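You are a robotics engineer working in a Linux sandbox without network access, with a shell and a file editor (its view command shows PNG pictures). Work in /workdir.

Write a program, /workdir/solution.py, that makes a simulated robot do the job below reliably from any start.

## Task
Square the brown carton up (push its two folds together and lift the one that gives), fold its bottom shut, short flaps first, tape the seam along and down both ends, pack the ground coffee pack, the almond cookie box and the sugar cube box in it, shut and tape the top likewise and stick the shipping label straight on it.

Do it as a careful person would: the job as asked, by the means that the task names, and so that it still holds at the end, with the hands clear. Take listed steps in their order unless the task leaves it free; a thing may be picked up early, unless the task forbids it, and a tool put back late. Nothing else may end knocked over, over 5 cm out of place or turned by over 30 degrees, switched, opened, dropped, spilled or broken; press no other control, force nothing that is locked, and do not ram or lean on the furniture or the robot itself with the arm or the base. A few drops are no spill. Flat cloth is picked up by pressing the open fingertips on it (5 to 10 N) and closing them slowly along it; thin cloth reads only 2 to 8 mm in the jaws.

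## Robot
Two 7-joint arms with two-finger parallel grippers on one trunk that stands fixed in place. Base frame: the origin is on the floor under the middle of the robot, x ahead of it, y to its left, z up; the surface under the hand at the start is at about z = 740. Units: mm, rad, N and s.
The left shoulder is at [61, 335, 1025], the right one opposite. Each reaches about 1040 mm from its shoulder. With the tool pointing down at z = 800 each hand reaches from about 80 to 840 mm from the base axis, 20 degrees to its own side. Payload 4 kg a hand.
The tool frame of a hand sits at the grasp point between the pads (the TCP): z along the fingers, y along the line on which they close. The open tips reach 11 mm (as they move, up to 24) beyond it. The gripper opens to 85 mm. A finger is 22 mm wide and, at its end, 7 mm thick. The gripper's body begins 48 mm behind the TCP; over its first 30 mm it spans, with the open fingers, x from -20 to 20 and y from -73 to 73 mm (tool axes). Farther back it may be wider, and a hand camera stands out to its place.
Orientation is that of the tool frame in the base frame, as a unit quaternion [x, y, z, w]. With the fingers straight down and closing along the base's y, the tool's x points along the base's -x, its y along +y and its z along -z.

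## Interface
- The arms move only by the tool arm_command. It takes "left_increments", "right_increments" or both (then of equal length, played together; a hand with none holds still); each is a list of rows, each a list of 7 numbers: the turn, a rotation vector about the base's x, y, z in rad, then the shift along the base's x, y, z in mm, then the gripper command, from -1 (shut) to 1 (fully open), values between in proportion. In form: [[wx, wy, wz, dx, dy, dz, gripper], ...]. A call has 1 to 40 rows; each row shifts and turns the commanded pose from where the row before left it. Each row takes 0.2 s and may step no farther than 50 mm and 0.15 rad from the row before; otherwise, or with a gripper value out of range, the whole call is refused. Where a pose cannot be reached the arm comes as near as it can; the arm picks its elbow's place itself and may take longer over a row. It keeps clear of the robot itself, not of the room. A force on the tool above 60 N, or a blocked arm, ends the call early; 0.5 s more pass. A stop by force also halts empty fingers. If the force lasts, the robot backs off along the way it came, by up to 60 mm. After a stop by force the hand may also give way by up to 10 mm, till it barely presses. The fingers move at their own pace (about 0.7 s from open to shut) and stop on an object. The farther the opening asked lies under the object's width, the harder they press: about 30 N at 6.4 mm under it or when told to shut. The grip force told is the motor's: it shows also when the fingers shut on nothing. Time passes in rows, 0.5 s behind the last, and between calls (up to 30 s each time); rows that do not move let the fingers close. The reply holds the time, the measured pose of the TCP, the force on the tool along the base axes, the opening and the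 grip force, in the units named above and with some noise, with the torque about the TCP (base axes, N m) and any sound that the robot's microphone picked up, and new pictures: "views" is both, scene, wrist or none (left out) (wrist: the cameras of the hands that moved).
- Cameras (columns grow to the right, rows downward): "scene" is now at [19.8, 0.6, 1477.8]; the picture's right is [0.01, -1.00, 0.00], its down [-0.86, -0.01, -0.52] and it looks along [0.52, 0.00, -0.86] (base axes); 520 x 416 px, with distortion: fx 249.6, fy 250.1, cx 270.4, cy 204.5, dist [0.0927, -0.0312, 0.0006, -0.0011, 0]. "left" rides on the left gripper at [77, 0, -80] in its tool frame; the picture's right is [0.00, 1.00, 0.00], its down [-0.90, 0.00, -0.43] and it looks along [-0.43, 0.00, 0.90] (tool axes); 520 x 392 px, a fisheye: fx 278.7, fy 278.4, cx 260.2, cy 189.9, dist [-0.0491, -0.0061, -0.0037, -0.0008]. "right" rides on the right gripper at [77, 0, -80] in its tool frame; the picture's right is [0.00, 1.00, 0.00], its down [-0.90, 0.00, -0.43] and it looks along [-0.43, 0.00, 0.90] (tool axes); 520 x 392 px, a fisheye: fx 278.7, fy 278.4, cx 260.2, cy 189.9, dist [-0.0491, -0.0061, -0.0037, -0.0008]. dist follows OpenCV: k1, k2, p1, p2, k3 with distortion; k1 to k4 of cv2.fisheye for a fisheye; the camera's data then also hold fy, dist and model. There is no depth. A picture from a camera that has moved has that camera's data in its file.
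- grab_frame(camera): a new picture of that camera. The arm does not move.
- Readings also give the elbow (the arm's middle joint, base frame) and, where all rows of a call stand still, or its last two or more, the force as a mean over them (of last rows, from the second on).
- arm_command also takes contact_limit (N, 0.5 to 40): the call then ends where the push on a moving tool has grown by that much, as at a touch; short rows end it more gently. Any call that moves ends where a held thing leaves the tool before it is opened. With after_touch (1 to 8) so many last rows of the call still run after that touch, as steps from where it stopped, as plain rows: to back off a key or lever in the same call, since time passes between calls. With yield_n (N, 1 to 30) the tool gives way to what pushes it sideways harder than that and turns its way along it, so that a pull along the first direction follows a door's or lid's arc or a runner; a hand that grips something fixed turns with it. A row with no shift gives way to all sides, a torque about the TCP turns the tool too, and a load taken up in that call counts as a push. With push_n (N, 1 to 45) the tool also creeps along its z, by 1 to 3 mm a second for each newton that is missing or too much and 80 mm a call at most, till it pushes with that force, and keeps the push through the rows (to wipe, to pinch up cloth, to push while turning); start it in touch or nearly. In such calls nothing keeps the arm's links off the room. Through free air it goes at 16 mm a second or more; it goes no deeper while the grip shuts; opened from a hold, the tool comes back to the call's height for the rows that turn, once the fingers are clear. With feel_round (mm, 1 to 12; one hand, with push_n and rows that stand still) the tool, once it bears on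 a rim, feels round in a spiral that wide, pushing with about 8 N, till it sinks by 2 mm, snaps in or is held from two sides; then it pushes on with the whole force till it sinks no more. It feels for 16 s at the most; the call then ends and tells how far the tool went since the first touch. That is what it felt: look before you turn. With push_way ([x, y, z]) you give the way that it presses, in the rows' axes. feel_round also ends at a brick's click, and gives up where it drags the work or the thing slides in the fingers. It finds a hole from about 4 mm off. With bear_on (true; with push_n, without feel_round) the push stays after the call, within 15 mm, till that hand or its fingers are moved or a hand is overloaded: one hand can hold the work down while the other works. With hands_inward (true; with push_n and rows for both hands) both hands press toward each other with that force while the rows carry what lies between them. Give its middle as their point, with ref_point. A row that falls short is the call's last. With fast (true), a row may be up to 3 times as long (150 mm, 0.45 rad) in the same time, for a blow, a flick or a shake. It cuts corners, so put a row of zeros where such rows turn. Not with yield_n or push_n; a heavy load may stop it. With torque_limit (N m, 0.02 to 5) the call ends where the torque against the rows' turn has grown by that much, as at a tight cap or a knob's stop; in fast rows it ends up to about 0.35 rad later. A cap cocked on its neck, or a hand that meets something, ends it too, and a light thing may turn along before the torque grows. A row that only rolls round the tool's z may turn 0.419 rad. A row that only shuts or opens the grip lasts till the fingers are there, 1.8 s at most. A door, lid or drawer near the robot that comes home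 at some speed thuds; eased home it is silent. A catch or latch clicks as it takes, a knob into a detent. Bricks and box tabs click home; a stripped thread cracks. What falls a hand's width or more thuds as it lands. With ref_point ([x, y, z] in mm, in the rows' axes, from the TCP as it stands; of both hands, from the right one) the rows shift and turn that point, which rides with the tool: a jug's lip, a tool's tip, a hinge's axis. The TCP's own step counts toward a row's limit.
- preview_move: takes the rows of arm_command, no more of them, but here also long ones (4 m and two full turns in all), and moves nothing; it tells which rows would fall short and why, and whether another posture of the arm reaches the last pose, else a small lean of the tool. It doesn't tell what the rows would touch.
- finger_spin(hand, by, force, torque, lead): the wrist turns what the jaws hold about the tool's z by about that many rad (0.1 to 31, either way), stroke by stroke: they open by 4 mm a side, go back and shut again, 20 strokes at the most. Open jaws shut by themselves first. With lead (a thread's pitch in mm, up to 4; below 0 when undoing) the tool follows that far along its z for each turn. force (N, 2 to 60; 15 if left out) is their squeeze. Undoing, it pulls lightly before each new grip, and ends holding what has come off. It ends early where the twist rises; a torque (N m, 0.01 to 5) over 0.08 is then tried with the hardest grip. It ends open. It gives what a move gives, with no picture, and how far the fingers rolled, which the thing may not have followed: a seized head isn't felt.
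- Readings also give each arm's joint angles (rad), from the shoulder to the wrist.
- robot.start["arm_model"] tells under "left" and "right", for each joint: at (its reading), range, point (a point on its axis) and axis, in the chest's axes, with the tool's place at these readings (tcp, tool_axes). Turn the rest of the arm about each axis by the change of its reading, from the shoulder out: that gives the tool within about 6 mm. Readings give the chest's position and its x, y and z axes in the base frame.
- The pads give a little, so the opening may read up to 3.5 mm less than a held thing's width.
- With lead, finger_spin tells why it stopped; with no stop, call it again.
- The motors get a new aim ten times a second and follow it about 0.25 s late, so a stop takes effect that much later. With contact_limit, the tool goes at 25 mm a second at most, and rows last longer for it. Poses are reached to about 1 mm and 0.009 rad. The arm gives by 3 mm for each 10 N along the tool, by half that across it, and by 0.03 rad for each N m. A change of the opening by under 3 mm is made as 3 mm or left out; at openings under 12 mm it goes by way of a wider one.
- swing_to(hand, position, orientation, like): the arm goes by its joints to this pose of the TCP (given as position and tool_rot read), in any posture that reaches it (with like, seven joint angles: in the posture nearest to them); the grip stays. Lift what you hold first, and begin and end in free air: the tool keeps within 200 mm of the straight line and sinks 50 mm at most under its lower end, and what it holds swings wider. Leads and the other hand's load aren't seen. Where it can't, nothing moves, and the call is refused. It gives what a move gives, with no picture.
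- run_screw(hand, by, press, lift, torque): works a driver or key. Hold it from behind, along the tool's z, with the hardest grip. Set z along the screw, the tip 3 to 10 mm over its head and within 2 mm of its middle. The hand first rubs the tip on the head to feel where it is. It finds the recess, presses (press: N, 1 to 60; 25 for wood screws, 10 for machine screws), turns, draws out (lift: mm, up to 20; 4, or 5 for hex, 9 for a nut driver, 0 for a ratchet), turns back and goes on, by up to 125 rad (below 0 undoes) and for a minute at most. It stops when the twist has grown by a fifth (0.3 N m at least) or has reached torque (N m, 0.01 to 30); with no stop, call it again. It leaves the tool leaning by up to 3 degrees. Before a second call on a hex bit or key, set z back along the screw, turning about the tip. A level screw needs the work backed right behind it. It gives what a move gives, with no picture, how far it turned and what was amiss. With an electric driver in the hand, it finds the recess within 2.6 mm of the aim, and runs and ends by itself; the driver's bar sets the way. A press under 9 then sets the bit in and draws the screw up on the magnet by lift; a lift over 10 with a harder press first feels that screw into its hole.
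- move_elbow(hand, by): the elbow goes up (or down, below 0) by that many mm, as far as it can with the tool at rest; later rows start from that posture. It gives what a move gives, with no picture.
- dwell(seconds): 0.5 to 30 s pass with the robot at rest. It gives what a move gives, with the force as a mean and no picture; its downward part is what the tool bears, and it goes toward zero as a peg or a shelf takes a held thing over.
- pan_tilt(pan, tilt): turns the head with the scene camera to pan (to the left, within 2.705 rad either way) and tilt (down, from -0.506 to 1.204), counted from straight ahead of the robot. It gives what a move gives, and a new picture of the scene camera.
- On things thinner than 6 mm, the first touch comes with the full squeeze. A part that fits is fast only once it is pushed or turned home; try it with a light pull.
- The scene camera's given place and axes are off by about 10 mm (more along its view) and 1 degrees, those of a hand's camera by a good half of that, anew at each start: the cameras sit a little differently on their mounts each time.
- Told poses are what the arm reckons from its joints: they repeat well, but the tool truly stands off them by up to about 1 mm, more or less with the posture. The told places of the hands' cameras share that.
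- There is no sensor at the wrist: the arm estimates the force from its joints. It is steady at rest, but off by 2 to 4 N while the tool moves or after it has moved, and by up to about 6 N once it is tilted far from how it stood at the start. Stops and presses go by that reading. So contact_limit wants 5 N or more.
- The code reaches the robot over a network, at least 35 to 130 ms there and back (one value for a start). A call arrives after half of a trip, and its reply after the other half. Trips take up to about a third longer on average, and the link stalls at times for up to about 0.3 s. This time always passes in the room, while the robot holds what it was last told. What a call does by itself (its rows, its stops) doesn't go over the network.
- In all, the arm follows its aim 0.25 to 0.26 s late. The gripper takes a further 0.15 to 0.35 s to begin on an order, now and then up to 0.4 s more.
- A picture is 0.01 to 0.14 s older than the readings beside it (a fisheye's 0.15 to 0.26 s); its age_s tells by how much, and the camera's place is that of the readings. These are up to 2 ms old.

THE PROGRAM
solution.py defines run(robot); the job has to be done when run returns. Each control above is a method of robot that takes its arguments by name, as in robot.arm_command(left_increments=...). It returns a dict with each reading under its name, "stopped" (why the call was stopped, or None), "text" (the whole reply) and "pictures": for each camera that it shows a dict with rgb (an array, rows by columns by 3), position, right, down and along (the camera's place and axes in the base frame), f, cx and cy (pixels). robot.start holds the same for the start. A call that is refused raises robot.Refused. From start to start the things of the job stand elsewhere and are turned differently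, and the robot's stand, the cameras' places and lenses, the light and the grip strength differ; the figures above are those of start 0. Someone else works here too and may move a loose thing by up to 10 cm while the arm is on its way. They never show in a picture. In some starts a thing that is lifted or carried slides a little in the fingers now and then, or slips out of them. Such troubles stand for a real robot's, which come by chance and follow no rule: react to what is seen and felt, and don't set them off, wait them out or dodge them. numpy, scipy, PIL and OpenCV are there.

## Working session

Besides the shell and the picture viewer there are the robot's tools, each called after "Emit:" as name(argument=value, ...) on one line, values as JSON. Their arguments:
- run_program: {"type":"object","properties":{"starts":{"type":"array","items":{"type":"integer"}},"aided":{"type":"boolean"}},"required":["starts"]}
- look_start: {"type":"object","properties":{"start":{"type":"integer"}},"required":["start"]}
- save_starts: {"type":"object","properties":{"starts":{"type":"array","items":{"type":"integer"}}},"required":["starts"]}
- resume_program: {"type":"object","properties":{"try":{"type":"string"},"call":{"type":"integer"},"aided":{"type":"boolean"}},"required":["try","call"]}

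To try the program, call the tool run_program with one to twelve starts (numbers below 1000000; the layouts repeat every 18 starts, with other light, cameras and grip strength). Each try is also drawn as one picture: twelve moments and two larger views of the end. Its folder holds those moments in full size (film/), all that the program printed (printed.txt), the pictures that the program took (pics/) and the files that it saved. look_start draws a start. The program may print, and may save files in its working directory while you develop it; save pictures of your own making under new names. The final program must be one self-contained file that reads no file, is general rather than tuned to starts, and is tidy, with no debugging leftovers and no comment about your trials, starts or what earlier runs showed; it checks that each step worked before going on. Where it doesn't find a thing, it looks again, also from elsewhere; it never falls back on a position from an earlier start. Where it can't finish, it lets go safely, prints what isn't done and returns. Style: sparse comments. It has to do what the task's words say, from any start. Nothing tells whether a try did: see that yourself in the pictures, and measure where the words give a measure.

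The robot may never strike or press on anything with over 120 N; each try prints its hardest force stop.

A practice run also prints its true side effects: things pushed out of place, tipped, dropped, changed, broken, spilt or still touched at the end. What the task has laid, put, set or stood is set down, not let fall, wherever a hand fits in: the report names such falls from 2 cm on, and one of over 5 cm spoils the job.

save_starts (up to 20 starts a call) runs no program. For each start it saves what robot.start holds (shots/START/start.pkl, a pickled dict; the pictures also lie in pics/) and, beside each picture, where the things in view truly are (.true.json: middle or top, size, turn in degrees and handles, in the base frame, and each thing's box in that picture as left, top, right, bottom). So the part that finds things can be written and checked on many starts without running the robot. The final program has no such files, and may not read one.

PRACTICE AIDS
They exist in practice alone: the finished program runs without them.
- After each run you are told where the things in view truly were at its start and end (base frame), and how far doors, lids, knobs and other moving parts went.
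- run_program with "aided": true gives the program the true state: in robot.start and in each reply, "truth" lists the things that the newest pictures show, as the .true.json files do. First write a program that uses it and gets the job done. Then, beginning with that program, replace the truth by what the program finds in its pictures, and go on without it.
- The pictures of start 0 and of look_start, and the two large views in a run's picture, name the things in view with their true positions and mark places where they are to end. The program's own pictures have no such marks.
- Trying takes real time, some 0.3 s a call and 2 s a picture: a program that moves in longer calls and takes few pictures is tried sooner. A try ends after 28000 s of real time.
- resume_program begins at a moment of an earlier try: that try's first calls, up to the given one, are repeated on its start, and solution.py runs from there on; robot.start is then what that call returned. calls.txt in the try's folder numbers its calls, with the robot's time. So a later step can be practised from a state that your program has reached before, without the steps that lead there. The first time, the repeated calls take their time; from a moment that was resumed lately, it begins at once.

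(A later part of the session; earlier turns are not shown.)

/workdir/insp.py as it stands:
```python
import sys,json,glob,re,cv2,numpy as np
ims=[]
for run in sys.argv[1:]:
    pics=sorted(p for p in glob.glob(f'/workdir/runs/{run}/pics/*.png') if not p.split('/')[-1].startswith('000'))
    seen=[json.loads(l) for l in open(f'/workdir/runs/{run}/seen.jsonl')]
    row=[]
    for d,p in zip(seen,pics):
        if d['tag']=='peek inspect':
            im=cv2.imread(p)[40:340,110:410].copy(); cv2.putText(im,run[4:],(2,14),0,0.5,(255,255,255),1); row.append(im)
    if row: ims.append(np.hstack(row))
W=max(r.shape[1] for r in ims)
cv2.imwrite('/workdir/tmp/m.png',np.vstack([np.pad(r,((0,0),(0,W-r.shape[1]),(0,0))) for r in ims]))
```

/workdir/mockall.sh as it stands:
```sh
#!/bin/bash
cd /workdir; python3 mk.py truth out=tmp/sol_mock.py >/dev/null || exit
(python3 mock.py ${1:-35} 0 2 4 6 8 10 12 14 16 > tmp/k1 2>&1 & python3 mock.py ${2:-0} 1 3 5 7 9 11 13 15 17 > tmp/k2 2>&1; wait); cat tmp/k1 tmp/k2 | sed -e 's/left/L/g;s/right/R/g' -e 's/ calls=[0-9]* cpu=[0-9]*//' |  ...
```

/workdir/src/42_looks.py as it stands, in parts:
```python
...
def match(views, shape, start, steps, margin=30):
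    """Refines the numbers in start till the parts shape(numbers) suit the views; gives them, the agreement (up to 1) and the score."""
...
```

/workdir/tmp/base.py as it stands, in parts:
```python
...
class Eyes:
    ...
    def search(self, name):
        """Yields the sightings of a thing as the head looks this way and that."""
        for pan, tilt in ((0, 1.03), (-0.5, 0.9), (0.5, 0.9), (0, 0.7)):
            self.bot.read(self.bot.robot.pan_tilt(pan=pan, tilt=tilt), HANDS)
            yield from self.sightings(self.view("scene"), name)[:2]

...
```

```bash
cd /workdir && grep -n "heard\|rip" mock.py | head; ./mockall.sh 2>&1 | head -30; python3 mk.py inspect
```

```text
22:    def reply(s,stop=None,heard=''):
23:        r=dict(s.start); r.update(text='',t=s.t,stopped=stop,heard=heard); s.n+=1; w=s.where(); job=s.m.JOB[0]
26:            r[h+'_grip_width']=21 if w=='fetch_gun' and s.w[h]==0 else s.w[h]+6 if w in('pick','put_down') else s.w[h]
64:        r=s.reply('row %d changed by'%n if touch else None,'rip snap')
Stopped: the flat carton can't be taken by its folds. Not done: squaring the carton, standing it bottom up, folding the bottom, taping the bottom, turning the carton over, opening the top, packing, fo
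start 0 t=96 peerL2 slidR1 
Stopped: the flat carton can't be taken by its folds. Not done: squaring the carton, standing it bottom up, folding the bottom, taping the bottom, turning the carton over, opening the top, packing, fo
start 2 t=104 survL3 peerR1 peerR0 
     take_folds:1459 R tape gun 4
Stopped: the flat carton can't be taken by its folds. Not done: squaring the carton, standing it bottom up, folding the bottom, taping the bottom, turning the carton over, opening the top, packing, fo
start 4 t=94 peerL1 peerR1 
Stopped: the flat carton can't be taken by its folds. Not done: squaring the carton, standing it bottom up, folding the bottom, taping the bottom, turning the carton over, opening the top, packing, fo
start 6 t=93 survR3 
Stopped: the flat carton can't be taken by its folds. Not done: squaring the carton, standing it bottom up, folding the bottom, taping the bottom, turning the carton over, opening the top, packing, fo
start 8 t=115  
Stopped: the flat carton can't be taken by its folds. Not done: squaring the carton, standing it bottom up, folding the bottom, taping the bottom, turning the carton over, opening the top, packing, fo
start 10 t=93 peerL1 
Stopped: the flat carton can't be taken by its folds. Not done: squaring the carton, standing it bottom up, folding the bottom, taping the bottom, turning the carton over, opening the top, packing, fo
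start 12 t=160 survR3 pickL2 let_L2 
     put_down:1795 L table -3; let_go:1900 L UNR [6] -2; let_go:1903 L limit [6] 0
Stopped: the flat carton can't be taken by its folds. Not done: squaring the carton, standing it bottom up, folding the bottom, taping the bottom, turning the carton over, opening the top, packing, fo
start 14 t=81  
Stopped: the flat carton can't be taken by its folds. Not done: squaring the carton, standing it bottom up, folding the bottom, taping the bottom, turning the carton over, opening the top, packing, fo
start 16 t=92 survR3 
Stopped: the flat carton can't be taken by its folds. Not done: squaring the carton, standing it bottom up, folding the bottom, taping the bottom, turning the carton over, opening the top, packing, fo
start 1 t=102 survR2 peerL1 
Stopped: the flat carton can't be taken by its folds. Not done: squaring the carton, standing it bottom up, folding the bottom, taping the bottom, turning the carton over, opening the top, packing, fo
start 3 t=109 survR3 takeR1 
Stopped: the flat carton can't be taken by its folds. Not done: squaring the carton, standing it bottom up, folding the bottom, taping the bottom, turning the carton over, opening the top, packing, fo
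start 5 t=83  
Stopped: the flat carton can't be taken by its folds. Not done: squaring the carton, standing it bottom up, folding the bottom, taping the bottom, turning the carton over, opening the top, packing, fo
start 7 t=99 survR3 peerL1 
Stopped: the flat carton can't be taken by its folds. Not done: squaring the carton, standing it bottom up, folding the bottom, taping the bottom, turning the carton over, opening the top, packing, fo
start 9 t=83  
2011 lines
```

```bash
cd /workdir && sed -n 20,75p mock.py | cut -c1-220
```

```text
    def note(s,kind,v):
        k=(s.m.dbg_where(),kind); s.notes[k]=min(s.notes.get(k,1e9),v)
    def reply(s,stop=None,heard=''):
        r=dict(s.start); r.update(text='',t=s.t,stopped=stop,heard=heard); s.n+=1; w=s.where(); job=s.m.JOB[0]
        for h in s.m.HANDS:
            r[h+'_position']=list(s.p[h]); r[h+'_tool_rot']=list(Rot.from_matrix(s.R[h]).as_quat()); r[h+'_joint angles']=list(s.q[h])
            r[h+'_grip_width']=21 if w=='fetch_gun' and s.w[h]==0 else s.w[h]+6 if w in('pick','put_down') else s.w[h]
            r[h+'_elbow']=list(s.arm[h].forward(s.q[h])[2][3]); F=np.zeros(3)
            if w=='carry' and np.linalg.norm(s.p['left']-s.p['right'])<200: F[1]=12*s.m.SIDE[h]
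            if w=='shut' and s.p[h][2]<(920 if job.box and 'ground coffee pack' in job.places else 854): F[2]=23
            r[h+'_wrist_force']=list(F)
        return r
    def check(s,hands):
        m=s.m; job=m.JOB[0]; pts={h:m.hand_points((s.p[h],s.R[h],s.w[h])) for h in m.HANDS}; w=s.where()
        d=cKDTree(pts['left']).query(pts['right'])[0].min()
        if d<(4 if w in('shut','tape') else 12 if w=='square' else 20): s.note('hands',d)
        A,B=(s.arm[h].forward(s.q[h])[2] for h in m.HANDS); L=np.linspace(0,1,8)[:,None]
        seg=lambda P,t:np.vstack([P[3]+(P[5]-P[3])*L,P[5]+(t-P[5])*L*0.55])
        d=cKDTree(seg(A,s.p['left'])).query(seg(B,s.p['right']))[0].min()
        if d<125: s.note('arms',d)
        for h in hands:
            if pts[h][:,2].min()<741: s.note(h+' table',pts[h][:,2].min()-740)
            for n,p in [*job.places.items()]+[('open carton',job.box)]*(w in('pick','drag') and job.box is not None):
                if n=='flat carton' or (n=='tape gun' and w in('fetch_gun','return_gun','tape') and h=='right') or (n in m.GOODS and w in('pick','put_down','drag') and np.linalg.norm((p.c-s.p[h])[:2])<60) or (n=='label' 
                key=(n,id(p))
                if key not in s.rooms: s.rooms[key]=(m.Room({n:p}),p)
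                g=s.rooms[key][0].gap(pts[h])
                if g<4: s.note(h+' '+n,g)
    rooms={}
    def arm_command(s,**k):
        m=s.m; hs=[h for h in m.HANDS if k.get(h+'_increments')]; ln={len(k[h+'_increments']) for h in hs}; assert len(ln)==1; n=ln.pop(); assert 1<=n<=40
        for i in range(n):
            for h in hs:
                r=k[h+'_increments'][i]; a=np.array(r[:3]); d=np.array(r[3:6])
                assert np.linalg.norm(d)<=50 and np.linalg.norm(a)<=0.15 and abs(r[6])<=1,(h,r)
                s.p[h]=s.p[h]+d; s.R[h]=Rot.from_rotvec(a).as_matrix()@s.R[h]; s.w[h]=(r[6]+1)*42.5
                s.q[h],ok=s.arm[h].inverse(s.p[h],s.R[h],s.q[h])
                lim=np.nonzero(np.minimum(s.q[h]-s.arm[h].range[:,0],s.arm[h].range[:,1]-s.q[h])<0.01)[0]+1
                if not ok: s.note(h+' UNR %s'%lim,-np.linalg.norm(s.arm[h].forward(s.q[h])[0]-s.p[h]))
                elif len(lim): s.note(h+' limit %s'%lim,0)
                s.t+=(max(0.2,np.linalg.norm(d)/25) if 'contact_limit' in k else 0.2)/len(hs)
            s.check(hs)
        s.t+=0.6; w=s.where()
        touch=k.get('contact_limit') in (6,8) and w in('square','tape') or w=='drag' and 'contact_limit' in k
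        r=s.reply('row %d changed by'%n if touch else None,'rip snap')
        job=m.JOB[0]
        if m.dbg_where().startswith('bear'): a=job.box.local(job.gun.roller(s.p['right'],s.R['right']))[0]; r['right_position']=list(s.p['right']+job.box.e1*(np.sign(a)*113.5-a))
        return r
    def swing_to(s,hand,position,orientation,like=None):
        s.p[hand]=np.array(position); s.R[hand]=Rot.from_quat(orientation).as_matrix(); q=s.q[hand]; s.q[hand],ok=s.arm[hand].inverse(s.p[hand],s.R[hand],like); s.t+=1+3*np.abs(q-s.q[hand]).max()
        s.swings.append('%s%s%.0f'%(s.m.dbg_where()[:4],hand[0].upper()+'!'*int(q[5]*s.q[hand][5]<0),np.abs(q-s.q[hand]).max()))
        return s.reply()
    def grab_frame(s,camera): s.t+=0.1; s.pics+=1; return s.reply()
    def dwell(s,seconds): s.t+=seconds; return s.reply()
    def __getattr__(s,n): return lambda **k: s.reply()
if __name__=='__main__':
```

```bash
cd /workdir && sed -i -e "s/w in('square','tape') or/w in('take_folds','tape') or/" -e "s/if w=='shut' and s.p/if w=='hold_seam' and s.p/" -e "s/12 if w=='square' else/12 if w in('square','open_folds','take_folds') else/" mock.py && grep -n "def where" -A3 mock.py | cut -c1-200; ./mockall.sh 2>&1 | cut -c1-170 | head -40; python3 mk.py inspect
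```

```text
17:    def where(s):
18-        w=s.m.dbg_where().split(':')[0]
19-        return {'fold_short':'shut','tape_far_end':'tape','tape_near_end':'tape','bear':'tape','take_label':'label'}.get(w,w)
20-    def note(s,kind,v):
start 0 t=603 peerL2 slidR1 carrR0 see_R0 see_L!2 takeL2 labeL!3 
start 2 t=692 survL3 peerR1 peerR0 carrR2 see_L!2 see_R1 see_R0 carrL1 see_L!2 pickL3 pickL1 foldL1 see_R0 takeL2 labeL!3 
     take_folds:1459 R tape gun 4; carry:1526 L limit [4] 0
start 4 t=626 peerL1 peerR1 carrL2 see_L!3 carrL1 see_L!2 labeL2 
start 6 t=618 survR3 see_L!3 see_L!3 takeL1 labeL!3 
start 8 t=640 see_L!4 see_R0 carrL1 see_L!2 takeL2 labeL!3 
start 10 t=637 peerL1 carrL!2 see_L!3 see_R1 carrL1 see_L!2 takeL1 labeL!3 
start 12 t=663 survR3 pickL2 carrL3 carrL0 see_L!2 takeL2 labeL!3 
     put_down:1795 L table -3
start 14 t=614 squaR1 carrR1 carrL0 see_L!3 see_R0 carrL1 see_L!2 takeL2 labeL!3 
start 16 t=616 survR3 carrR0 carrL2 see_R0 see_L!2 holdR1 takeL2 labeL!3 
start 1 t=605 survR2 peerL1 carrL2 retuR1 see_L!2 see_R0 takeL1 
start 3 t=678 survR3 takeR1 squaR1 carrR0 carrL0 see_L!3 see_R0 carrL1 see_L!2 pickR!4 dragR!4 pickR1 takeL2 takeL!1 
     drag:1752 R limit [6] 0
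start 5 t=607 see_L!3 tapeR1 carrR1 see_L!3 takeL1 
start 7 t=600 survR3 peerL1 carrR0 see_R0 see_L!2 takeL1 labeL!3 labeR0 
start 9 t=592 tapeR2 carrR1 carrL1 see_L!3 takeL3 
start 11 t=618 carrL1 see_R1 retuR1 carrR1 carrL0 see_L!2 spreR1 tapeR2 takeL2 labeL!3 
     tape_far_end:1693 R limit [6] 0
start 13 t=579 peerL1 see_R1 see_L!2 takeL1 labeL!3 
start 15 t=604 see_R1 see_L!2 takeL2 
start 17 t=637 survR3 carrR0 carrL0 see_L!3 see_R0 tapeR1 carrR1 carrL1 see_L!2 spreR1 takeL2 labeL!3 
2011 lines
```

Emit:
run_program(starts=[55,59,6,9], aided=true)

```text
start 55: the program ran to its end; ended at 122 s after 52 calls; force stops 0; side effects: none; picture: runs/042_start55/film.png
truly, at the start (base frame, mm): brown carton middle [518.0, -214.0, 742.0], turned -31.0 degrees; ground coffee pack middle [307.0, -26.0, 760.0], turned -1.0 degrees; brown carton inside top [495.0, -252.0, 813.0], turned -31.0 degrees; almond cookie box middle [290.0, 109.0, 759.0], turned -11.0 degrees; sugar cube box middle [431.0, 22.0, 755.0], turned -124.0 degrees; shipping label middle [582.0, 26.0, 815.0], turned -85.0 degrees; red tape gun middle [425.0, -581.0, 769.0], turned 6.0 degrees; brown carton back bottom flap middle [593.0, -361.0, 751.0], turned to 0.0 degrees (shut 90.0, open 0.0); brown carton front bottom flap middle [473.0, -288.0, 742.0], turned to 0.0 degrees (shut 90.0, open 0.0); brown carton left bottom flap middle [450.0, -269.0, 748.0], turned to 0.0 degrees (shut 90.0, open 0.0); brown carton back wall middle [638.0, -287.0, 751.0], turned to 178.0 degrees (shut 90.0, open 0.0); label feeder middle [612.0, 29.0, 777.0], turned -85.0 degrees; brown carton left wall middle [492.0, -199.0, 748.0], turned to 2.0 degrees (shut 90.0, open 0.0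); brown carton back top flap middle [683.0, -214.0, 751.0], turned to 0.0 degrees (shut 90.0, open 0.0); brown carton left top flap middle [535.0, -128.0, 748.0], turned to 0.0 degrees (shut 90.0, open 0.0); brown carton front top flap middle [563.0, -141.0, 742.0], turned to 0.0 degrees (shut 90.0, open 0.0)
truly, at the end (base frame, mm): brown carton middle [524.0, -122.0, 783.0], turned -71.0 degrees; ground coffee pack middle [307.0, -26.0, 760.0], turned -1.0 degrees; brown carton inside top [492.0, -164.0, 848.0], turned -71.0 degrees; almond cookie box middle [290.0, 109.0, 759.0], turned -11.0 degrees; sugar cube box middle [431.0, 22.0, 755.0], turned -124.0 degrees; shipping label middle [582.0, 26.0, 815.0], turned -85.0 degrees; red tape gun middle [425.0, -581.0, 769.0], turned 6.0 degrees; brown carton back bottom flap middle [485.0, -275.0, 836.0], turned to 0.4 degrees (shut 90.0, open 0.0); brown carton back wall middle [567.0, -247.0, 837.0], turned to 134.6 degrees (shut 90.0, open 0.0); brown carton right bottom flap middle [497.0, -298.0, 766.0], turned to 0.1 degrees (shut 90.0, open 0.0); red napkin middle [602.0, 271.0, 748.0], its own corners [[572.0, 398.0, 741.0], [641.0, 216.0, 754.0], [619.0, 318.0, 755.0], [730.0, 265.0, 749.0]], 36% lying open; brown carton right wall middle [575.0, -271.0, 766.0], turned to 45.4 degrees (shut 90.0, open 0.0); brown carton back top flap middle [649.0, -219.0, 837.0], turned to -0.0 degrees (shut 90.0, open 0.0); brown carton left bottom flap middle [438.0, -124.0, 853.0], turned to 0.0 degrees (shut 90.0, open 0.0); brown carton right top flap middle [653.0, -244.0, 766.0], turned to 0.1 degrees (shut 90.0, open 0.0); brown carton front bottom flap middle [442.0, -150.0, 783.0], turned to 0.1 degrees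 (shut 90.0, open 0.0)
truly, parts that move: brown carton back bottom flap turns from 90 (shut) to 0 (open) degrees: 0 at the start, 0 to 0.5 on the way, 0.4 at the end; brown carton front bottom flap turns from 90 (shut) to 0 (open) degrees: 0 at the start, 0 to 0.1 on the way, 0.1 at the end; brown carton left bottom flap turns from 90 (shut) to 0 (open) degrees: 0 at the start, 0 to 0 on the way, 0 at the end; brown carton back wall turns from 90 (shut) to 0 (open) degrees: 178 at the start, 75.7 to 178 on the way, 134.6 at the end; brown carton left wall turns from 90 (shut) to 0 (open) degrees: 2 at the start, 2 to 104.3 on the way, 45.4 at the end; brown carton back top flap turns from 90 (shut) to 0 (open) degrees: 0 at the start, 0 to 0 on the way, -0 at the end; brown carton left top flap turns from 90 (shut) to 0 (open) degrees: 0 at the start, 0 to 0.2 on the way, 0.2 at the end; brown carton front top flap turns from 90 (shut) to 0 (open) degrees: 0 at the start, 0 to 0.8 on the way, 0.8 at the end
Stopped: a pose is out of reach. Not done: squaring the carton, standing it bottom up, folding the bottom, taping the bottom, turning the carton over, opening the top, packing, folding the top, taping the top, labelling.

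start 59: the program ran to its end; ended at 96 s after 44 calls; force stops 0; side effects: none; picture: runs/042_start59/film.png
truly, at the start (base frame, mm): brown carton middle [567.0, -167.0, 742.0], turned -59.0 degrees; ground coffee pack middle [494.0, 28.0, 760.0], turned 9.0 degrees; brown carton inside top [529.0, -190.0, 813.0], turned -59.0 degrees; almond cookie box middle [498.0, 163.0, 759.0], turned 93.0 degrees; sugar cube box middle [614.0, 103.0, 755.0], turned -106.0 degrees; shipping label middle [706.0, 77.0, 815.0], turned -94.0 degrees; brown carton left bottom flap middle [481.0, -184.0, 748.0], turned to 0.0 degrees (shut 90.0, open 0.0); brown carton front bottom flap middle [494.0, -212.0, 742.0], turned to 0.0 degrees (shut 90.0, open 0.0); brown carton back bottom flap middle [567.0, -331.0, 751.0], turned to 0.0 degrees (shut 90.0, open 0.0); brown carton left wall middle [552.0, -141.0, 748.0], turned to 2.0 degrees (shut 90.0, open 0.0); brown carton back wall middle [640.0, -286.0, 751.0], turned to 178.0 degrees (shut 90.0, open 0.0); brown carton left top flap middle [622.0, -98.0, 748.0], turned to 0.0 degrees (shut 90.0, open 0.0); brown carton front top flap middle [641.0, -122.0, 742.0], turned to 0.0 degrees (shut 90.0, open 0.0); brown carton back top flap middle [714.0, -241.0, 751.0], turned to 0.0 degrees (shut 90.0, open 0.0); red tape gun middle [604.0, -508.0, 769.0], turned -4.0 degrees; label feeder middle [736.0, 75.0, 777.0], turned -94.0 degrees
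truly, at the end (base frame, mm): brown carton middle [536.0, -74.0, 765.0], turned -70.0 degrees; ground coffee pack middle [494.0, 28.0, 760.0], turned 10.0 degrees; brown carton inside top [500.0, -105.0, 835.0], turned -70.0 degrees; almond cookie box middle [498.0, 163.0, 759.0], turned 93.0 degrees; sugar cube box middle [614.0, 103.0, 755.0], turned -106.0 degrees; shipping label middle [706.0, 77.0, 815.0], turned -94.0 degrees; red tape gun middle [604.0, -508.0, 769.0], turned -4.0 degrees; brown carton back bottom flap middle [495.0, -216.0, 842.0], turned to -0.0 degrees (shut 90.0, open 0.0); brown carton right bottom flap middle [511.0, -251.0, 779.0], turned to 0.1 degrees (shut 90.0, open 0.0); brown carton back wall middle [576.0, -187.0, 842.0], turned to 135.1 degrees (shut 90.0, open 0.0); brown carton right wall middle [589.0, -223.0, 779.0], turned to 44.9 degrees (shut 90.0, open 0.0); red napkin middle [752.0, 321.0, 748.0], its own corners [[722.0, 448.0, 741.0], [791.0, 267.0, 754.0], [769.0, 368.0, 755.0], [880.0, 315.0, 749.0]], 36% lying open
truly, parts that move: brown carton left bottom flap turns from 90 (shut) to 0 (open) degrees: 0 at the start, 0 to 0 on the way, 0 at the end; brown carton front bottom flap turns from 90 (shut) to 0 (open) degrees: 0 at the start, 0 to 0.2 on the way, 0.2 at the end; brown carton back bottom flap turns from 90 (shut) to 0 (open) degrees: 0 at the start, 0 to 0 on the way, -0 at the end; brown carton left wall turns from 90 (shut) to 0 (open) degrees: 2 at the start, 2 to 104.3 on the way, 44.9 at the end; brown carton back wall turns from 90 (shut) to 0 (open) degrees: 178 at the start, 75.7 to 178 on the way, 135.1 at the end; brown carton left top flap turns from 90 (shut) to 0 (open) degrees: 0 at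 the start, 0 to 0 on the way, 0 at the end; brown carton front top flap turns from 90 (shut) to 0 (open) degrees: 0 at the start, 0 to 0.1 on the way, 0.1 at the end; brown carton back top flap turns from 90 (shut) to 0 (open) degrees: 0 at the start, 0 to 0 on the way, 0 at the end
Stopped: a pose is out of reach. Not done: squaring the carton, standing it bottom up, folding the bottom, taping the bottom, turning the carton over, opening the top, packing, folding the top, taping the top, labelling.

start 6: the program ran to its end; ended at 769 s after 388 calls; force stops 0; side effects: none; picture: runs/042_start6/film.png
truly, at the start (base frame, mm): brown carton middle [496.0, -160.0, 742.0], turned -92.0 degrees; ground coffee pack middle [489.0, 13.0, 760.0], turned 170.0 degrees; brown carton inside top [451.0, -159.0, 813.0], turned -92.0 degrees; almond cookie box middle [454.0, 139.0, 759.0], turned -95.0 degrees; sugar cube box middle [775.0, -126.0, 755.0], turned 72.0 degrees; shipping label middle [662.0, 91.0, 815.0], turned -123.0 degrees; brown carton back wall middle [491.0, -300.0, 751.0], turned to 178.0 degrees (shut 90.0, open 0.0); brown carton back bottom flap middle [405.0, -297.0, 751.0], turned to 0.0 degrees (shut 90.0, open 0.0); brown carton back top flap middle [577.0, -303.0, 751.0], turned to 0.0 degrees (shut 90.0, open 0.0); red tape gun middle [586.0, -496.0, 769.0], turned 10.0 degrees; brown carton front bottom flap middle [410.0, -157.0, 742.0], turned to 0.0 degrees (shut 90.0, open 0.0); brown carton left wall middle [497.0, -130.0, 748.0], turned to 2.0 degrees (shut 90.0, open 0.0); brown carton front top flap middle [582.0, -163.0, 742.0], turned to 0.0 degrees (shut 90.0, open 0.0); brown carton left bottom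 flap middle [414.0, -127.0, 748.0], turned to 0.0 degrees (shut 90.0, open 0.0); brown carton left top flap middle [579.0, -133.0, 748.0], turned to 0.0 degrees (shut 90.0, open 0.0); label feeder middle [687.0, 74.0, 777.0], turned -123.0 degrees
truly, at the end (base frame, mm): brown carton middle [495.0, -160.0, 792.0], turned 16.0 degrees; shipping label middle [508.0, -191.0, 845.0], turned -73.0 degrees; brown carton back top flap middle [530.0, -263.0, 843.0], turned to 89.9 degrees (shut 90.0, open 0.0); red tape gun middle [584.0, -498.0, 769.0], turned 9.0 degrees; brown carton left top flap middle [453.0, -245.0, 839.0], turned to 89.8 degrees (shut 90.0, open 0.0); brown carton back wall middle [539.0, -297.0, 792.0], turned to 92.5 degrees (shut 90.0, open 0.0); brown carton left wall middle [419.0, -257.0, 792.0], turned to 87.5 degrees (shut 90.0, open 0.0); brown carton front top flap middle [504.0, -195.0, 843.0], turned to 90.2 degrees (shut 90.0, open 0.0); brown carton right top flap middle [581.0, -212.0, 839.0], turned to 89.8 degrees (shut 90.0, open 0.0); brown carton right wall middle [615.0, -201.0, 792.0], turned to 87.5 degrees (shut 90.0, open 0.0); red napkin middle [752.0, 321.0, 748.0], its own corners [[722.0, 448.0, 741.0], [791.0, 266.0, 754.0], [769.0, 368.0, 755.0], [880.0, 315.0, 749.0]], 36% lying open
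truly, parts that move: brown carton back wall turns from 90 (shut) to 0 (open) degrees: 178 at the start, 51 to 178 on the way, 92.5 at the end; brown carton back bottom flap turns from 90 (shut) to 0 (open) degrees: 0 at the start, -39.3 to 90.2 on the way, 90 at the end; brown carton back top flap turns from 90 (shut) to 0 (open) degrees: 0 at the start, -76.8 to 90.3 on the way, 89.9 at the end; brown carton front bottom flap turns from 90 (shut) to 0 (open) degrees: 0 at the start, -42.9 to 90.9 on the way, 90 at the end; brown carton left wall turns from 90 (shut) to 0 (open) degrees: 2 at the start, 2 to 129 on the way, 87.5 at the end; brown carton front top flap turns from 90 (shut) to 0 (open) degrees: 0 at the start, -78.4 to 90.3 on the way, 90.2 at the end; brown carton left bottom flap turns from 90 (shut) to 0 (open) degrees: 0 at the start, 0 to 111.2 on the way, 89.7 at the end; brown carton left top flap turns from 90 (shut) to 0 (open) degrees: 0 at the start, 0 to 107.7 on the way, 89.8 at the end

start 9: the program ran to its end; ended at 305 s after 157 calls; force stops 0; side effects: none; picture: runs/042_start9/film.png
truly, at the start (base frame, mm): ground coffee pack middle [507.0, 143.0, 760.0], turned -14.0 degrees; brown carton inside top [646.0, -44.0, 813.0], turned -95.0 degrees; almond cookie box middle [483.0, 286.0, 759.0], turned -43.0 degrees; sugar cube box middle [645.0, 192.0, 755.0], turned 104.0 degrees; shipping label middle [757.0, 175.0, 815.0], turned -72.0 degrees; brown carton back bottom flap middle [592.0, -179.0, 751.0], turned to 0.0 degrees (shut 90.0, open 0.0); brown carton front bottom flap middle [604.0, -40.0, 742.0], turned to 0.0 degrees (shut 90.0, open 0.0); brown carton left bottom flap middle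 [611.0, -10.0, 748.0], turned to 0.0 degrees (shut 90.0, open 0.0); label feeder middle [785.0, 185.0, 777.0], turned -72.0 degrees; brown carton back wall middle [678.0, -187.0, 751.0], turned to 178.0 degrees (shut 90.0, open 0.0); brown carton left wall middle [693.0, -18.0, 748.0], turned to 2.0 degrees (shut 90.0, open 0.0); red napkin middle [753.0, 421.0, 748.0], its own corners [[722.0, 548.0, 741.0], [791.0, 366.0, 754.0], [769.0, 468.0, 755.0], [880.0, 415.0, 749.0]], 36% lying open
truly, at the end (base frame, mm): brown carton middle [512.0, -86.0, 861.0], turned -165.0 degrees; ground coffee pack middle [507.0, 143.0, 760.0], turned -14.0 degrees; almond cookie box middle [483.0, 286.0, 759.0], turned -43.0 degrees; sugar cube box middle [645.0, 192.0, 755.0], turned 104.0 degrees; shipping label middle [757.0, 175.0, 815.0], turned -72.0 degrees; brown carton back bottom flap middle [535.0, -199.0, 934.0], turned to 52.8 degrees (shut 90.0, open 0.0); brown carton back wall middle [542.0, -227.0, 861.0], turned to 92.6 degrees (shut 90.0, open 0.0); red tape gun middle [582.0, -262.0, 767.0], turned 10.0 degrees; brown carton left bottom flap middle [591.0, -138.0, 909.0], turned to 88.6 degrees (shut 90.0, open 0.0); brown carton left wall middle [625.0, -131.0, 861.0], turned to 87.4 degrees (shut 90.0, open 0.0); brown carton back top flap middle [542.0, -226.0, 775.0], turned to 0.5 degrees (shut 90.0, open 0.0); brown carton right bottom flap middle [463.0, -175.0, 909.0], turned to 88.6 degrees (shut 90.0, open 0.0); brown carton front bottom flap middle [519.0, -114.0, 934.0], turned to 52.7 degrees (shut 90.0, open 0.0); brown carton left top flap middle [625.0, -131.0, 779.0], turned to 0.0 degrees (shut 90.0, open 0.0); brown carton right wall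 middle [428.0, -182.0, 861.0], turned to 87.4 degrees (shut 90.0, open 0.0); red napkin middle [753.0, 421.0, 748.0], its own corners [[722.0, 548.0, 741.0], [791.0, 366.0, 754.0], [769.0, 468.0, 755.0], [880.0, 415.0, 749.0]], 36% lying open
truly, parts that move: brown carton back bottom flap turns from 90 (shut) to 0 (open) degrees: 0 at the start, -42.9 to 90.3 on the way, 52.8 at the end; brown carton front bottom flap turns from 90 (shut) to 0 (open) degrees: 0 at the start, -36.3 to 90.3 on the way, 52.7 at the end; brown carton left bottom flap turns from 90 (shut) to 0 (open) degrees: 0 at the start, 0 to 113.5 on the way, 88.6 at the end; brown carton back wall turns from 90 (shut) to 0 (open) degrees: 178 at the start, 51.2 to 178 on the way, 92.6 at the end; brown carton left wall turns from 90 (shut) to 0 (open) degrees: 2 at the start, 2 to 128.8 on the way, 87.4 at the end; brown carton left top flap turns from 90 (shut) to 0 (open) degrees: 0 at the start, 0 to 0 on the way, 0 at the end; brown carton front top flap turns from 90 (shut) to 0 (open) degrees: 0 at the start, 0 to 8.1 on the way, 1.4 at the end; brown carton right bottom flap turns from 90 (shut) to 0 (open) degrees: -0 at the start, -0 to 110 on the way, 88.6 at the end
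Stopped: the held thing slipped out. Not done: taping the bottom, turning the carton over, opening the top, packing, folding the top, taping the top, labelling.
```

```bash
cd /workdir && for s in 55 59; do echo "##### $s"; sed -n '/give [0-9]/,/FAILED/p' runs/042_start$s/log.txt | head -8 | cut -c1-170; done; echo; grep -v "^        q" runs/042_start9/log.txt | sed -n '/^== 4/,/FAILED/p' | sed -e 's/|l [^|]*|r//' | cut -c1-140 | grep -v "leg" | tail -62 | grep -E "heard|STOP|FAIL|droop|roller" | cut -c1-110 | awk '/^#/{printf "%s ", $0; next}{print}' | sed -e 's/#[0-9]* [a-z_]*:[0-9]* t=[0-9]*  [-0-9,]* F[-0-9,]*//' | tail -36
```

```text
##### 55
   give 9.2
   T half bb=0 bt=0 bw=131 fb=0 ft=0 lb=0 lt=0 lw=49 rb=-0 rw=49
#43 open_folds:1562 t=105 |l 536,-168,955 F-1,-0,4 w50 |r 619,-475,967 F3,0,-0 w50
        q 0.28,1.12,-1.39,1.03,1.09,1.29,0.01 e425,237,1214 g2 | -0.66,1.29,-1.07,0.34,0.27,2.05,1.96 e373,-584,1145 g0
   SHORT right hand : row 26 (row 26: joint 6 at its end (1 is at the shoulder); short by 24.0 mm and 0.035 rad)
FAILED a pose is out of reach | run:2004 square:1570 open_folds:1562 both:506 play:498
##### 59
   give 10.5
   T half bb=0 bt=0 bw=132 fb=0 ft=0 lb=0 lt=-0 lw=48 rb=0 rw=48
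#35 open_folds:1562 t=81 |l 554,-127,954 F2,0,2 w50 |r 640,-431,967 F-0,0,2 w50
        q 0.46,0.77,-0.41,1.13,0.10,0.97,0.54 e325,207,1328 g1 | -0.54,1.27,-0.67,0.29,-0.10,2.05,1.99 e400,-541,1154 g0
   SHORT right hand : row 26 (row 26: joint 6 at its end (1 is at the shoulder); short by 24.0 mm and 0.017 rad)
FAILED a pose is out of reach | run:2004 square:1570 open_folds:1562 both:506 play:498

   gun droop 35.6 q 0.88 [-54.1 -16.4  -6.2] TRUE 35.9 [-52.6 -17.4  -5.9]
 w0 heard=thud STOP row 5 (right hand): the held thing left FAILED the held thing slipped out | run:2004 <lambda>:1992 tape:1806 tape_far_end:1778 travel:568 play:492
```

```bash
cd /workdir && cat > tp.py <<'E'
import sys,re
for run in sys.argv[1:]:
    L=[l for l in open(f'/workdir/runs/{run}/log.txt') if not l.startswith('        q')]
    k=None; out={}
    for i,l in enumerate(L):
        if l.startswith('== '): k=l.split()[1]
        if l.startswith('   roller') and k in('4','9'):
            m=re.match(r'\s+roller (\S+) \S+ (\S+) lean (\S+)\s+aim (\S+) (\S+)\s+F \[\s*(\S+)',l); a,z,le,aa,az,F=map(float,m.groups())
            h=re.search(r'heard=([a-z, ]*)',L[i-1]); top=176 if k=='4' else 110; w=re.findall(r' w(\d+)',L[i-1])[-1]
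            if abs(a)>95 and abs(aa)<130: out.setdefault((k,a>0),[]).append('%s%d%s g%.0f F%.0f%s%s'%('B'*('bear' in L[i-1]),top-z,'/%d'%-le if -55<le<-20 else '',abs(a)-abs(aa),abs(F),' w'+w if w!='22' else '',' '+h[1].strip().replace(', ','+').replace('rip','R').replace('snap','S') if h else ''))
    for (k,far),v in out.items(): print(run[4:],k,'far ' if far else 'near','|'.join(v))
E
python3 tp.py 042_start6 042_start9; python3 insp.py 042_start6
```

```text
start6 4 far  B45 g2 F1|B44 g5 F4|B44 g6 F4 R|39 g6 F4|34 g7 F4 R|29 g6 F4|24 g6 F5|19 g7 F3 R|14 g6 F5|10 g6 F5|4 g6 F4|1 g4 F4
start6 4 near 4 g-2 F0|B6 g2 F3 R|12 g2 F5|17 g1 F4|22 g1 F3|27 g1 F2 R|32 g1 F3|36 g1 F3|41 g1 F3|46 g1 F2|46/51 g0 F3 R|46/46 g0 F3|46/43 g0 F2|45/38 g1 F6 S
start6 9 far  B46 g2 F1|B46 g4 F3|B46 g6 F3|B45 g6 F4|B45 g7 F5 R|40 g8 F4 R|35 g7 F5|30 g8 F4|26 g7 F4|20 g7 F4 R|15 g7 F4|10 g7 F4|5 g5 F2|2 g3 F4 R
start6 9 near 10 g1 F1|B9 g2 F1|B10 g4 F3 R|16 g4 F3|20 g4 F3|25 g4 F4 R|31 g4 F6|35 g3 F4|40 g3 F4|45 g4 F4 R|50 g4 F5|49/51 g3 F2|48/46 g2 F4|48/42 g4 F4 S
```

View /workdir/tmp/m.png

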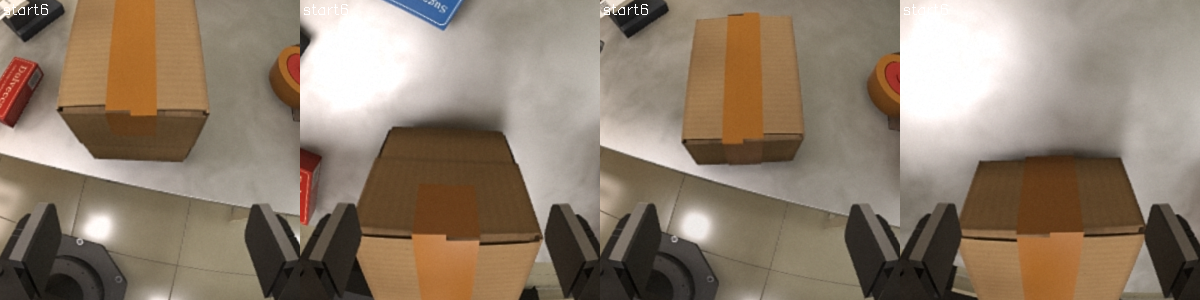

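```bash
cd /workdir && sed -n '/^== 4/,$p' runs/042_start9/log.txt | sed -e 's/|l [^|]*|r//' -e 's/q [^|]*|/q/' | cut -c1-150 | tail -n +10 | head -44; echo; sed -n '/^== 4/,$p' runs/041_start9/log.txt | sed -e 's/|l [^|]*|r//' -e 's/q [^|]*|/q/' | cut -c1-150 | sed -n 10,19p
```

```text
        q -0.76,1.20,-1.16,1.49,1.14,1.22,-0.55 e338,-604,1183 g21
#102 fetch_gun:1728 t=225  583,-439,1040 F0,-1,-3 w22
        q -0.71,0.87,-1.34,1.08,0.85,1.72,-0.31 e295,-546,1299 g22
   gun droop 35.6 q 0.88 [-54.1 -16.4  -6.2] TRUE 35.9 [-52.6 -17.4  -5.9]
   posture right -1.00 -> -1.00 None
#104 tape_far_end:1778 t=228  602,-360,1092 F-0,0,1 w0 heard=thud STOP row 5 (right hand): the held thing left the tool; the commanded pose is now the
        q -0.54,0.97,-1.32,0.65,0.58,1.96,-0.64 e349,-515,1268 g18
FAILED the held thing slipped out | run:2004 <lambda>:1992 tape:1806 tape_far_end:1778 travel:568 play:492
   T failed c=513,-89,861 yaw=-164.0 tilt=90 bb=82 bt=1 bw=93 fb=81 ft=1 lb=89 lw=87 rb=90 rt=0 rw=87
   T failed c=513,-89,861 yaw=-164.0 tilt=90 bb=82 bt=1 bw=93 fb=81 ft=1 lb=89 lw=87 rb=90 rt=0 rw=87
   T failed c=513,-89,861 yaw=-164.0 tilt=90 bb=82 bt=1 bw=93 fb=81 ft=1 lb=89 lw=87 rb=90 rt=0 rw=87
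#108 let_go:1985 t=229  602,-360,1092 F0,0,2 w0 STOP row 3 (left hand): the held thing left the tool; the commanded pose is now the measured one
        q -0.54,0.97,-1.32,0.65,0.58,1.96,-0.64 e349,-515,1268 g18
#109 let_go:1985 t=230  602,-360,1092 F-0,1,2 w0
        q -0.54,0.97,-1.32,0.65,0.58,1.96,-0.64 e349,-515,1268 g17
#110 let_go:1985 t=231  602,-360,1092 F-0,1,2 w0
        q -0.54,0.97,-1.32,0.65,0.58,1.96,-0.64 e349,-515,1268 g18
#111 return_gun:1746 t=233  583,-438,1016 F1,1,0 w0
        q -0.74,0.89,-1.32,1.16,0.85,1.65,-0.33 e291,-554,1296 g18
#112 return_gun:1747 t=235  582,-438,908 F0,-1,0 w0
        q -0.77,1.00,-1.27,1.38,0.95,1.42,-0.45 e305,-582,1257 g18
#113 return_gun:1748 t=238  582,-438,767 F2,-1,0 w0
        q -0.75,1.18,-1.12,1.51,1.12,1.19,-0.55 e338,-600,1190 g18
#114 return_gun:1749 t=241  582,-438,768 F2,-1,0 w55
        q -0.75,1.18,-1.12,1.51,1.12,1.19,-0.55 e338,-600,1190 g0
#115 return_gun:1750 t=242  582,-438,878 F-0,1,-0 w55
        q -0.77,1.04,-1.24,1.42,0.98,1.37,-0.46 e311,-587,1244 g0
   found tape gun 763 -420 -98.9 q 0.00 ERR 150.9 -186.8 71.1
#117 peer:1455 t=248  582,-438,878 F0,0,-0 w55
        q -0.77,1.04,-1.24,1.42,0.98,1.37,-0.46 e311,-587,1244 g0
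#118 peer:1456 t=250  625,-420,1050 F0,0,0 w85
        q -0.56,0.91,-1.27,0.87,0.88,1.79,-0.29 e334,-512,1288 g0
   found tape gun 592 -269 0.9 q 0.39 ERR 8.9 -8.6 -9.1
#120 guesses:1442 t=253  449,-500,1060 F1,-1,-0 w85
        q -1.20,0.72,-1.54,1.46,0.72,1.63,-0.27 e147,-587,1346 g0
#129 peer:1456 t=266  450,-500,1060 F0,-0,1 w85
        q -1.20,0.72,-1.53,1.46,0.72,1.63,-0.27 e148,-587,1346 g0
   found tape gun 590 126 -21.0 q 0.89 ERR 75.4 380.5 -31.0
#131 peer:1456 t=268  450,-500,1060 F0,-0,1 w85
        q -1.20,0.72,-1.53,1.46,0.72,1.63,-0.27 e148,-587,1346 g0
   found tape gun 508 155 -56.0 q -0.39 ERR -0.3 423.1 -66.0
#133 peer:1456 t=270  450,-500,1060 F0,-0,1 w85
        q -1.20,0.72,-1.53,1.46,0.72,1.63,-0.27 e148,-587,1346 g0
   found tape gun 545 171 -145.9 q -0.52 

#101 fetch_gun:1718 t=221  582,-438,771 F-0,-0,1 w22
        q -0.38,0.87,-0.29,1.52,0.31,0.80,-0.01 e356,-452,1298 g22
#102 fetch_gun:1719 t=224  582,-438,1040 F-0,0,-4 w22
        q -0.40,0.58,-0.38,1.11,0.21,1.48,0.09 e270,-424,1377 g22
   gun droop 36.6 q 0.87 [-54.5 -16.5  -5.5] TRUE 36.8 [-53.8 -17.8  -5.1]
   posture right -1.00 -> -1.00 None
#104 tape_far_end:1768 t=227  642,-234,1177 F0,1,-4 w22
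        q -0.46,0.77,-0.48,0.82,-0.67,1.65,-1.03 e318,-465,1329 g22
#105 tape_far_end:1769 t=230  656,-126,1065 F-0,1,-5 w22
        q -0.25,0.89,-0.45,0.91,-0.60,1.47,-1.18 e373,-416,1293 g22
```

```bash
cd /workdir && grep -l "" runs/*/log.txt | wc -l; grep -H -E "left the tool|thud" runs/*/log.txt | grep -v "let_go" | sed -e 's/runs\///' -e 's/\/log.txt//' -e 's/; the commanded.*//' -e 's/F[-0-9,]* //g' -e 's/the held thing left the tool/LEFT/' | cut -c1-150 | tail -40; echo; for r in runs/03[2-5]* runs/04*; do g=$(grep -A1 "fetch_gun.* w22" $r/log.txt 2>/dev/null| grep -o "g[0-9]*$" | tail -1); [ -n "$g" ] && echo -n "${r:5}:$g "; done
```

```text
94
032_start15:#50 carry:1130 t=90 |l 485,-96,873 w60 |r 553,-291,872 w60 STOP row 3 (left hand): LEFT
032_start15:#109 tape:1260 t=196 |l 408,-221,949 w85 |r 530,-202,1114 w22 STOP row 3 (left hand): LEFT
032_start15:#150 carry:1130 t=274 |l 458,-119,828 w59 |r 503,-320,829 w59 STOP row 3 (right hand): LEFT
032_start15:#253 tape:1260 t=452 |l 428,-239,884 w85 |r 550,-230,1046 w22 STOP row 3 (left hand): LEFT
032_start2:#36 square:1092 t=60 |l 464,19,950 w50 |r 458,-43,962 w50 STOP row 5 (left hand): LEFT
032_start2:#59 carry:1130 t=115 |l 432,-25,872 w60 |r 538,-202,872 w60 STOP row 3 (right hand): LEFT
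032_start2:#115 tape:1260 t=216 |l 378,-162,952 w85 |r 499,-122,1114 w22 STOP row 3 (left hand): LEFT
032_start2:#157 carry:1130 t=297 |l 367,-41,828 w60 |r 473,-218,829 w59 STOP row 3 (left hand): LEFT
032_start2:#262 tape:1260 t=481 |l 363,-148,887 w85 |r 494,-131,1061 w22 STOP row 3 (left hand): LEFT
032_start3:#62 carry:1130 t=128 |l 497,-94,872 w60 |r 561,-292,873 w60 STOP row 3 (left hand): LEFT
032_start3:#114 tape:1260 t=226 |l 418,-220,948 w85 |r 536,-195,1125 w22 STOP row 3 (left hand): LEFT
032_start3:#146 carry:1126 t=289 |l 461,-34,980 w60 |r 470,-223,982 w60 STOP row 21 (left hand): LEFT
032_start3:#151 carry:1130 t=299 |l 436,-144,828 w60 |r 502,-337,828 w60 STOP row 3 (left hand): LEFT
032_start5:#54 carry:1130 t=107 |l 556,-87,872 w59 |r 605,-288,872 w59 STOP row 3 (left hand): LEFT
032_start5:#82 shut:1180 t=156 |l 523,-161,929 w60 |r 551,-273,975 w60 STOP row 5 (right hand): LEFT
032_start6:#54 carry:1130 t=114 |l 546,-97,872 w60 |r 596,-298,872 w59 STOP row 3 (left hand): LEFT
032_start6:#103 tape:1260 t=200 |l 466,-203,948 w85 |r 585,-185,1123 w22 STOP row 2 (left hand): LEFT
032_start6:#140 carry:1130 t=280 |l 491,-120,828 w60 |r 548,-319,828 w59 STOP row 3 (left hand): LEFT
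032_start6:#239 tape:1260 t=458 |l 460,-220,883 w85 |r 580,-196,1055 w22 STOP row 3 (left hand): LEFT
032_start8:#62 carry:1130 t=109 |l 484,-94,873 w60 |r 553,-293,873 w60 STOP row 3 (left hand): LEFT
032_start8:#118 tape:1260 t=212 |l 419,-212,950 w85 |r 544,-196,1119 w22 STOP row 3 (left hand): LEFT
032_start8:#154 carry:1130 t=282 |l 431,-150,828 w59 |r 488,-350,828 w59 STOP row 3 (right hand): LEFT
032_start8:#206 pick:1332 t=375 |l 450,380,1060 w85 |r 508,9,903 w47 STOP row 5 (right hand): LEFT
034_start64:#62 carry:1610 t=155 |l 485,-94,874 w60 |r 553,-292,873 w60 STOP row 3 (left hand): LEFT
035_start59:#62 carry:1611 t=150 |l 555,-87,873 w60 |r 605,-289,872 w60 STOP row 3 (left hand): LEFT
035_start59:#114 tape:1790 t=244 |l 467,-188,945 w85 |r 587,-185,1113 w22 STOP row 3 (left hand): LEFT
041_start55:#64 carry:1632 t=160 |l 485,-95,872 w60 |r 554,-292,873 w60 STOP row 3 (left hand): LEFT
041_start59:#64 carry:1632 t=156 |l 555,-88,872 w60 |r 605,-288,871 w60 STOP row 3 (left hand): LEFT
041_start59:#115 tape:1811 t=250 |l 466,-206,943 w85 |r 583,-189,1112 w22 STOP row 2 (left hand): LEFT
041_start6:#64 carry:1632 t=160 |l 545,-97,872 w59 |r 594,-299,872 w60 STOP row 3 (left hand): LEFT
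041_start6:#111 tape:1811 t=251 |l 456,-218,942 w85 |r 576,-195,1124 w22 STOP row 2 (left hand): LEFT
041_start6:#170 carry:1632 t=374 |l 490,-121,829 w60 |r 550,-320,829 w60 STOP row 3 (right hand): LEFT
041_start6:#275 tape:1811 t=583 |l 473,-249,874 w85 |r 591,-222,1054 w22 STOP row 2 (left hand): LEFT
041_start9:#65 carry:1632 t=154 |l 558,-46,872 w60 |r 620,-244,871 w60 STOP row 3 (left hand): LEFT
042_start6:#59 carry:1632 t=145 |l 546,-97,872 w60 |r 595,-298,872 w60 STOP row 3 (right hand): LEFT
042_start6:#120 tape:1810 t=259 |l 464,-202,944 w85 |r 586,-193,1122 w22 STOP row 3 (left hand): LEFT
042_start6:#182 carry:1632 t=384 |l 492,-122,829 w60 |r 549,-320,830 w59 STOP row 3 (left hand): LEFT
042_start6:#303 tape:1810 t=611 |l 461,-228,878 w85 |r 582,-205,1055 w22 STOP row 2 (left hand): LEFT
042_start9:#57 carry:1632 t=135 |l 559,-46,872 w60 |r 621,-244,873 w60 STOP row 3 (left hand): LEFT
042_start9:#104 tape_far_end:1778 t=228 |l 480,-170,927 w88 |r 602,-360,1092 w0 heard=thud STOP row 5 (right hand): LEFT

032_start0:g30 032_start1:g29 032_start12:g30 032_start13:g34 032_start15:g36 032_start2:g34 032_start3:g27 032_start5:g25 032_start6:g27 032_start8:g37 035_start59:g35 041_start55:g42 041_start59:g35 041_start6:g26 041_start9:g22 042_start6:g27 042_start9:g22 
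```

```bash
cd /workdir && grep -v "^        q" runs/032_start8/log.txt | grep -B4 -A6 "^#206" | cut -c1-130; grep -H -E "thud" runs/*/log.txt runs/*/calls.txt 2>/dev/null | cut -c1-120 | head; grep -H -E "(pick|put_down|stow|take_label|label|fetch_gun|return_gun|pack):.*left the tool" runs/*/log.txt | cut -c1-130; grep -h "   held" runs/04*/log.txt | cut -c1-120; grep -H "gun droop" runs/03[2-5]*/log.txt runs/04*/log.txt | awk '{split($1,a,"/"); if (a[2]!=p) printf "\n%s", a[2]; p=a[2]; printf " %s", $4}'
```

```text
#201 pick:1327 t=369 |l 451,380,1060 F-0,0,-0 w85 |r 506,10,853 F-0,-2,-2 w73
#203 pick:1330 t=370 |l 451,380,1060 F0,0,-0 w85 |r 507,9,802 F0,-0,-0 w73
#204 pick:1331 t=372 |l 451,380,1060 F-0,0,-0 w85 |r 508,9,768 F-0,1,-1 w73
#205 pick:1331 t=374 |l 451,380,1060 F-0,0,-0 w85 |r 508,9,768 F-0,0,-1 w55
#206 pick:1332 t=375 |l 450,380,1060 F-0,0,-0 w85 |r 508,9,903 F0,-1,-0 w47 STOP row 5 (right hand): the held thing left the tool;
FAILED the held thing slipped out | run:1419 pack:1350 pick:1332 go:441 play:430
   T failed c=446,-206,792 yaw=16.0 tilt=90 bb=90 fb=90 ft=-40 lb=90 lt=0 rb=90 rt=0 rw=87
   T failed c=446,-206,792 yaw=16.0 tilt=90 bb=90 fb=90 ft=-40 lt=0 lw=87 rb=90 rt=0 rw=87
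   T failed c=446,-206,792 yaw=16.0 tilt=90 bb=90 fb=90 ft=-40 lt=0 lw=87 rb=90 rt=0 rw=87
runs/013_start22/log.txt:let go t=26.0 heard=thud |l 398,-106,1014 F-0.3,0.6,0.7 w49 |r 446,-378,875 F-0.8,0.4,2.4 w50
runs/013_start22/log.txt:      >> heard: thud
runs/014_start22/log.txt:right off t=22.4 heard=thud |l 387,-43,953 F-0.9,-0.1,-0.2 w50 |r 474,-516,964 F0.4,-0.1,1.1 w5
runs/014_start22/log.txt:      >> heard: thud
runs/014_start40/log.txt:right off t=21.7 heard=thud |l 387,-44,955 F0.6,-0.5,0.9 w50 |r 474,-514,967 F0.4,-0.3,-1.4 w50
runs/014_start40/log.txt:      >> heard: thud
runs/015_start22/log.txt:right off t=16.3 heard=thud |l 393,-73,956 F0.6,0.2,-0.2 w50 |r 472,-517,964 F0.3,0.9,0.8 w50
runs/015_start22/log.txt:      >> heard: thud
runs/015_start40/log.txt:right off t=16.3 heard=thud |l 393,-73,957 F-0.2,0.4,0.9 w50 |r 471,-515,965 F1.0,-0.5,-0.5 w50
runs/015_start40/log.txt:      >> heard: thud
runs/032_start8/log.txt:#206 pick:1332 t=375 |l 450,380,1060 F-0,0,-0 w85 |r 508,9,903 F0,-1,-0 w47 STOP row 5 (right hand): the h
   held ground coffee pack q 0.90 [ 0.4  0.1 -3.   0.9] TRUE [ 0.1  0.  -0.3] tilt 12
   held almond cookie box q 0.92 [ 0.8 -0.2 -1.3  1.6] TRUE [ 0.9 -0.1  1.2] tilt 12
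   held sugar cube box q 0.94 [ 0.2  0.3 -4.9  8.1] TRUE [ 0.4 -0.1 -0.6] tilt 11
   held ground coffee pack q 0.89 [ 1.6  0.1 -2.   0.7] TRUE [ 2.3  0.6 -0.4] tilt 12
   held almond cookie box q 0.94 [ 1.  -0.2 -2.1  1.7] TRUE [1.3 0.3 0.1] tilt 12
   held sugar cube box q 0.94 [-0.3  0.1 -3.6  3.7] TRUE [ 0.5 -0.  -0.9] tilt 10

032_start0 3.9 3.6 3.9
032_start1 6.8 21.5 21.2 6.4 34.2 34.4
032_start12 34.7 34.9 33.9 35.6 35.7 35.6
032_start13 1.1 1.9 1.7 1.0 0.9 0.5
032_start15 2.0 4.1 3.8 7.1 7.0 7.3
032_start2 4.3 4.3 4.1 36.2 36.2 36.4
032_start3 34.8 34.7 34.6 35.5
032_start5 35.5 35.8
032_start6 35.7 35.3 35.3 36.1 35.5 35.4
032_start8 20.3 22.7 22.9
035_start59 1.3 2.2 2.3
041_start55 -0.4
041_start59 1.7 1.7 5.7
041_start6 36.2 36.1 35.4 37.2 37.1 37.2
041_start9 36.6 36.3 36.2
042_start6 35.4 35.7 35.0 37.3 36.9 36.9
042_start9 35.6
```

```bash
cd /workdir && ls runs/042_start9/pics/*.png | xargs -n1 basename | tail -22 | tr '\n' ' '; python3 - <<'E'
import json
for l in open('/workdir/runs/042_start9/seen.jsonl'):
    d=json.loads(l)
    if d['call']>102 and 'red tape gun' in d['truth']: print(d['call'],d['tag'],d['cam'],{k:v for k,v in d['truth']['red tape gun'].items() if k not in('name','box')}); break
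E
```

```text
143_scene.png 144_scene.png 145_scene.png 146_scene.png 147_scene.png 148_scene.png 149_scene.png 150_scene.png 152_left.png 154_left.png 156_left.png 158_left.png 160_left.png 163_left.png 165_left.png 167_left.png 170_right.png 172_right.png 175_right.png 177_right.png 179_right.png 181_right.png 103 gun<fetch_gun<tape right {'centre': [628.0, -420.0, 1013.0], 'size': [307.0, 125.0, 58.0], 'yaw': 2.0, 'tilt': 36, 'foot_top_z': [898.0, 1127.0], 'handles': [[554.0, -440.0, 1068.0]]}
```

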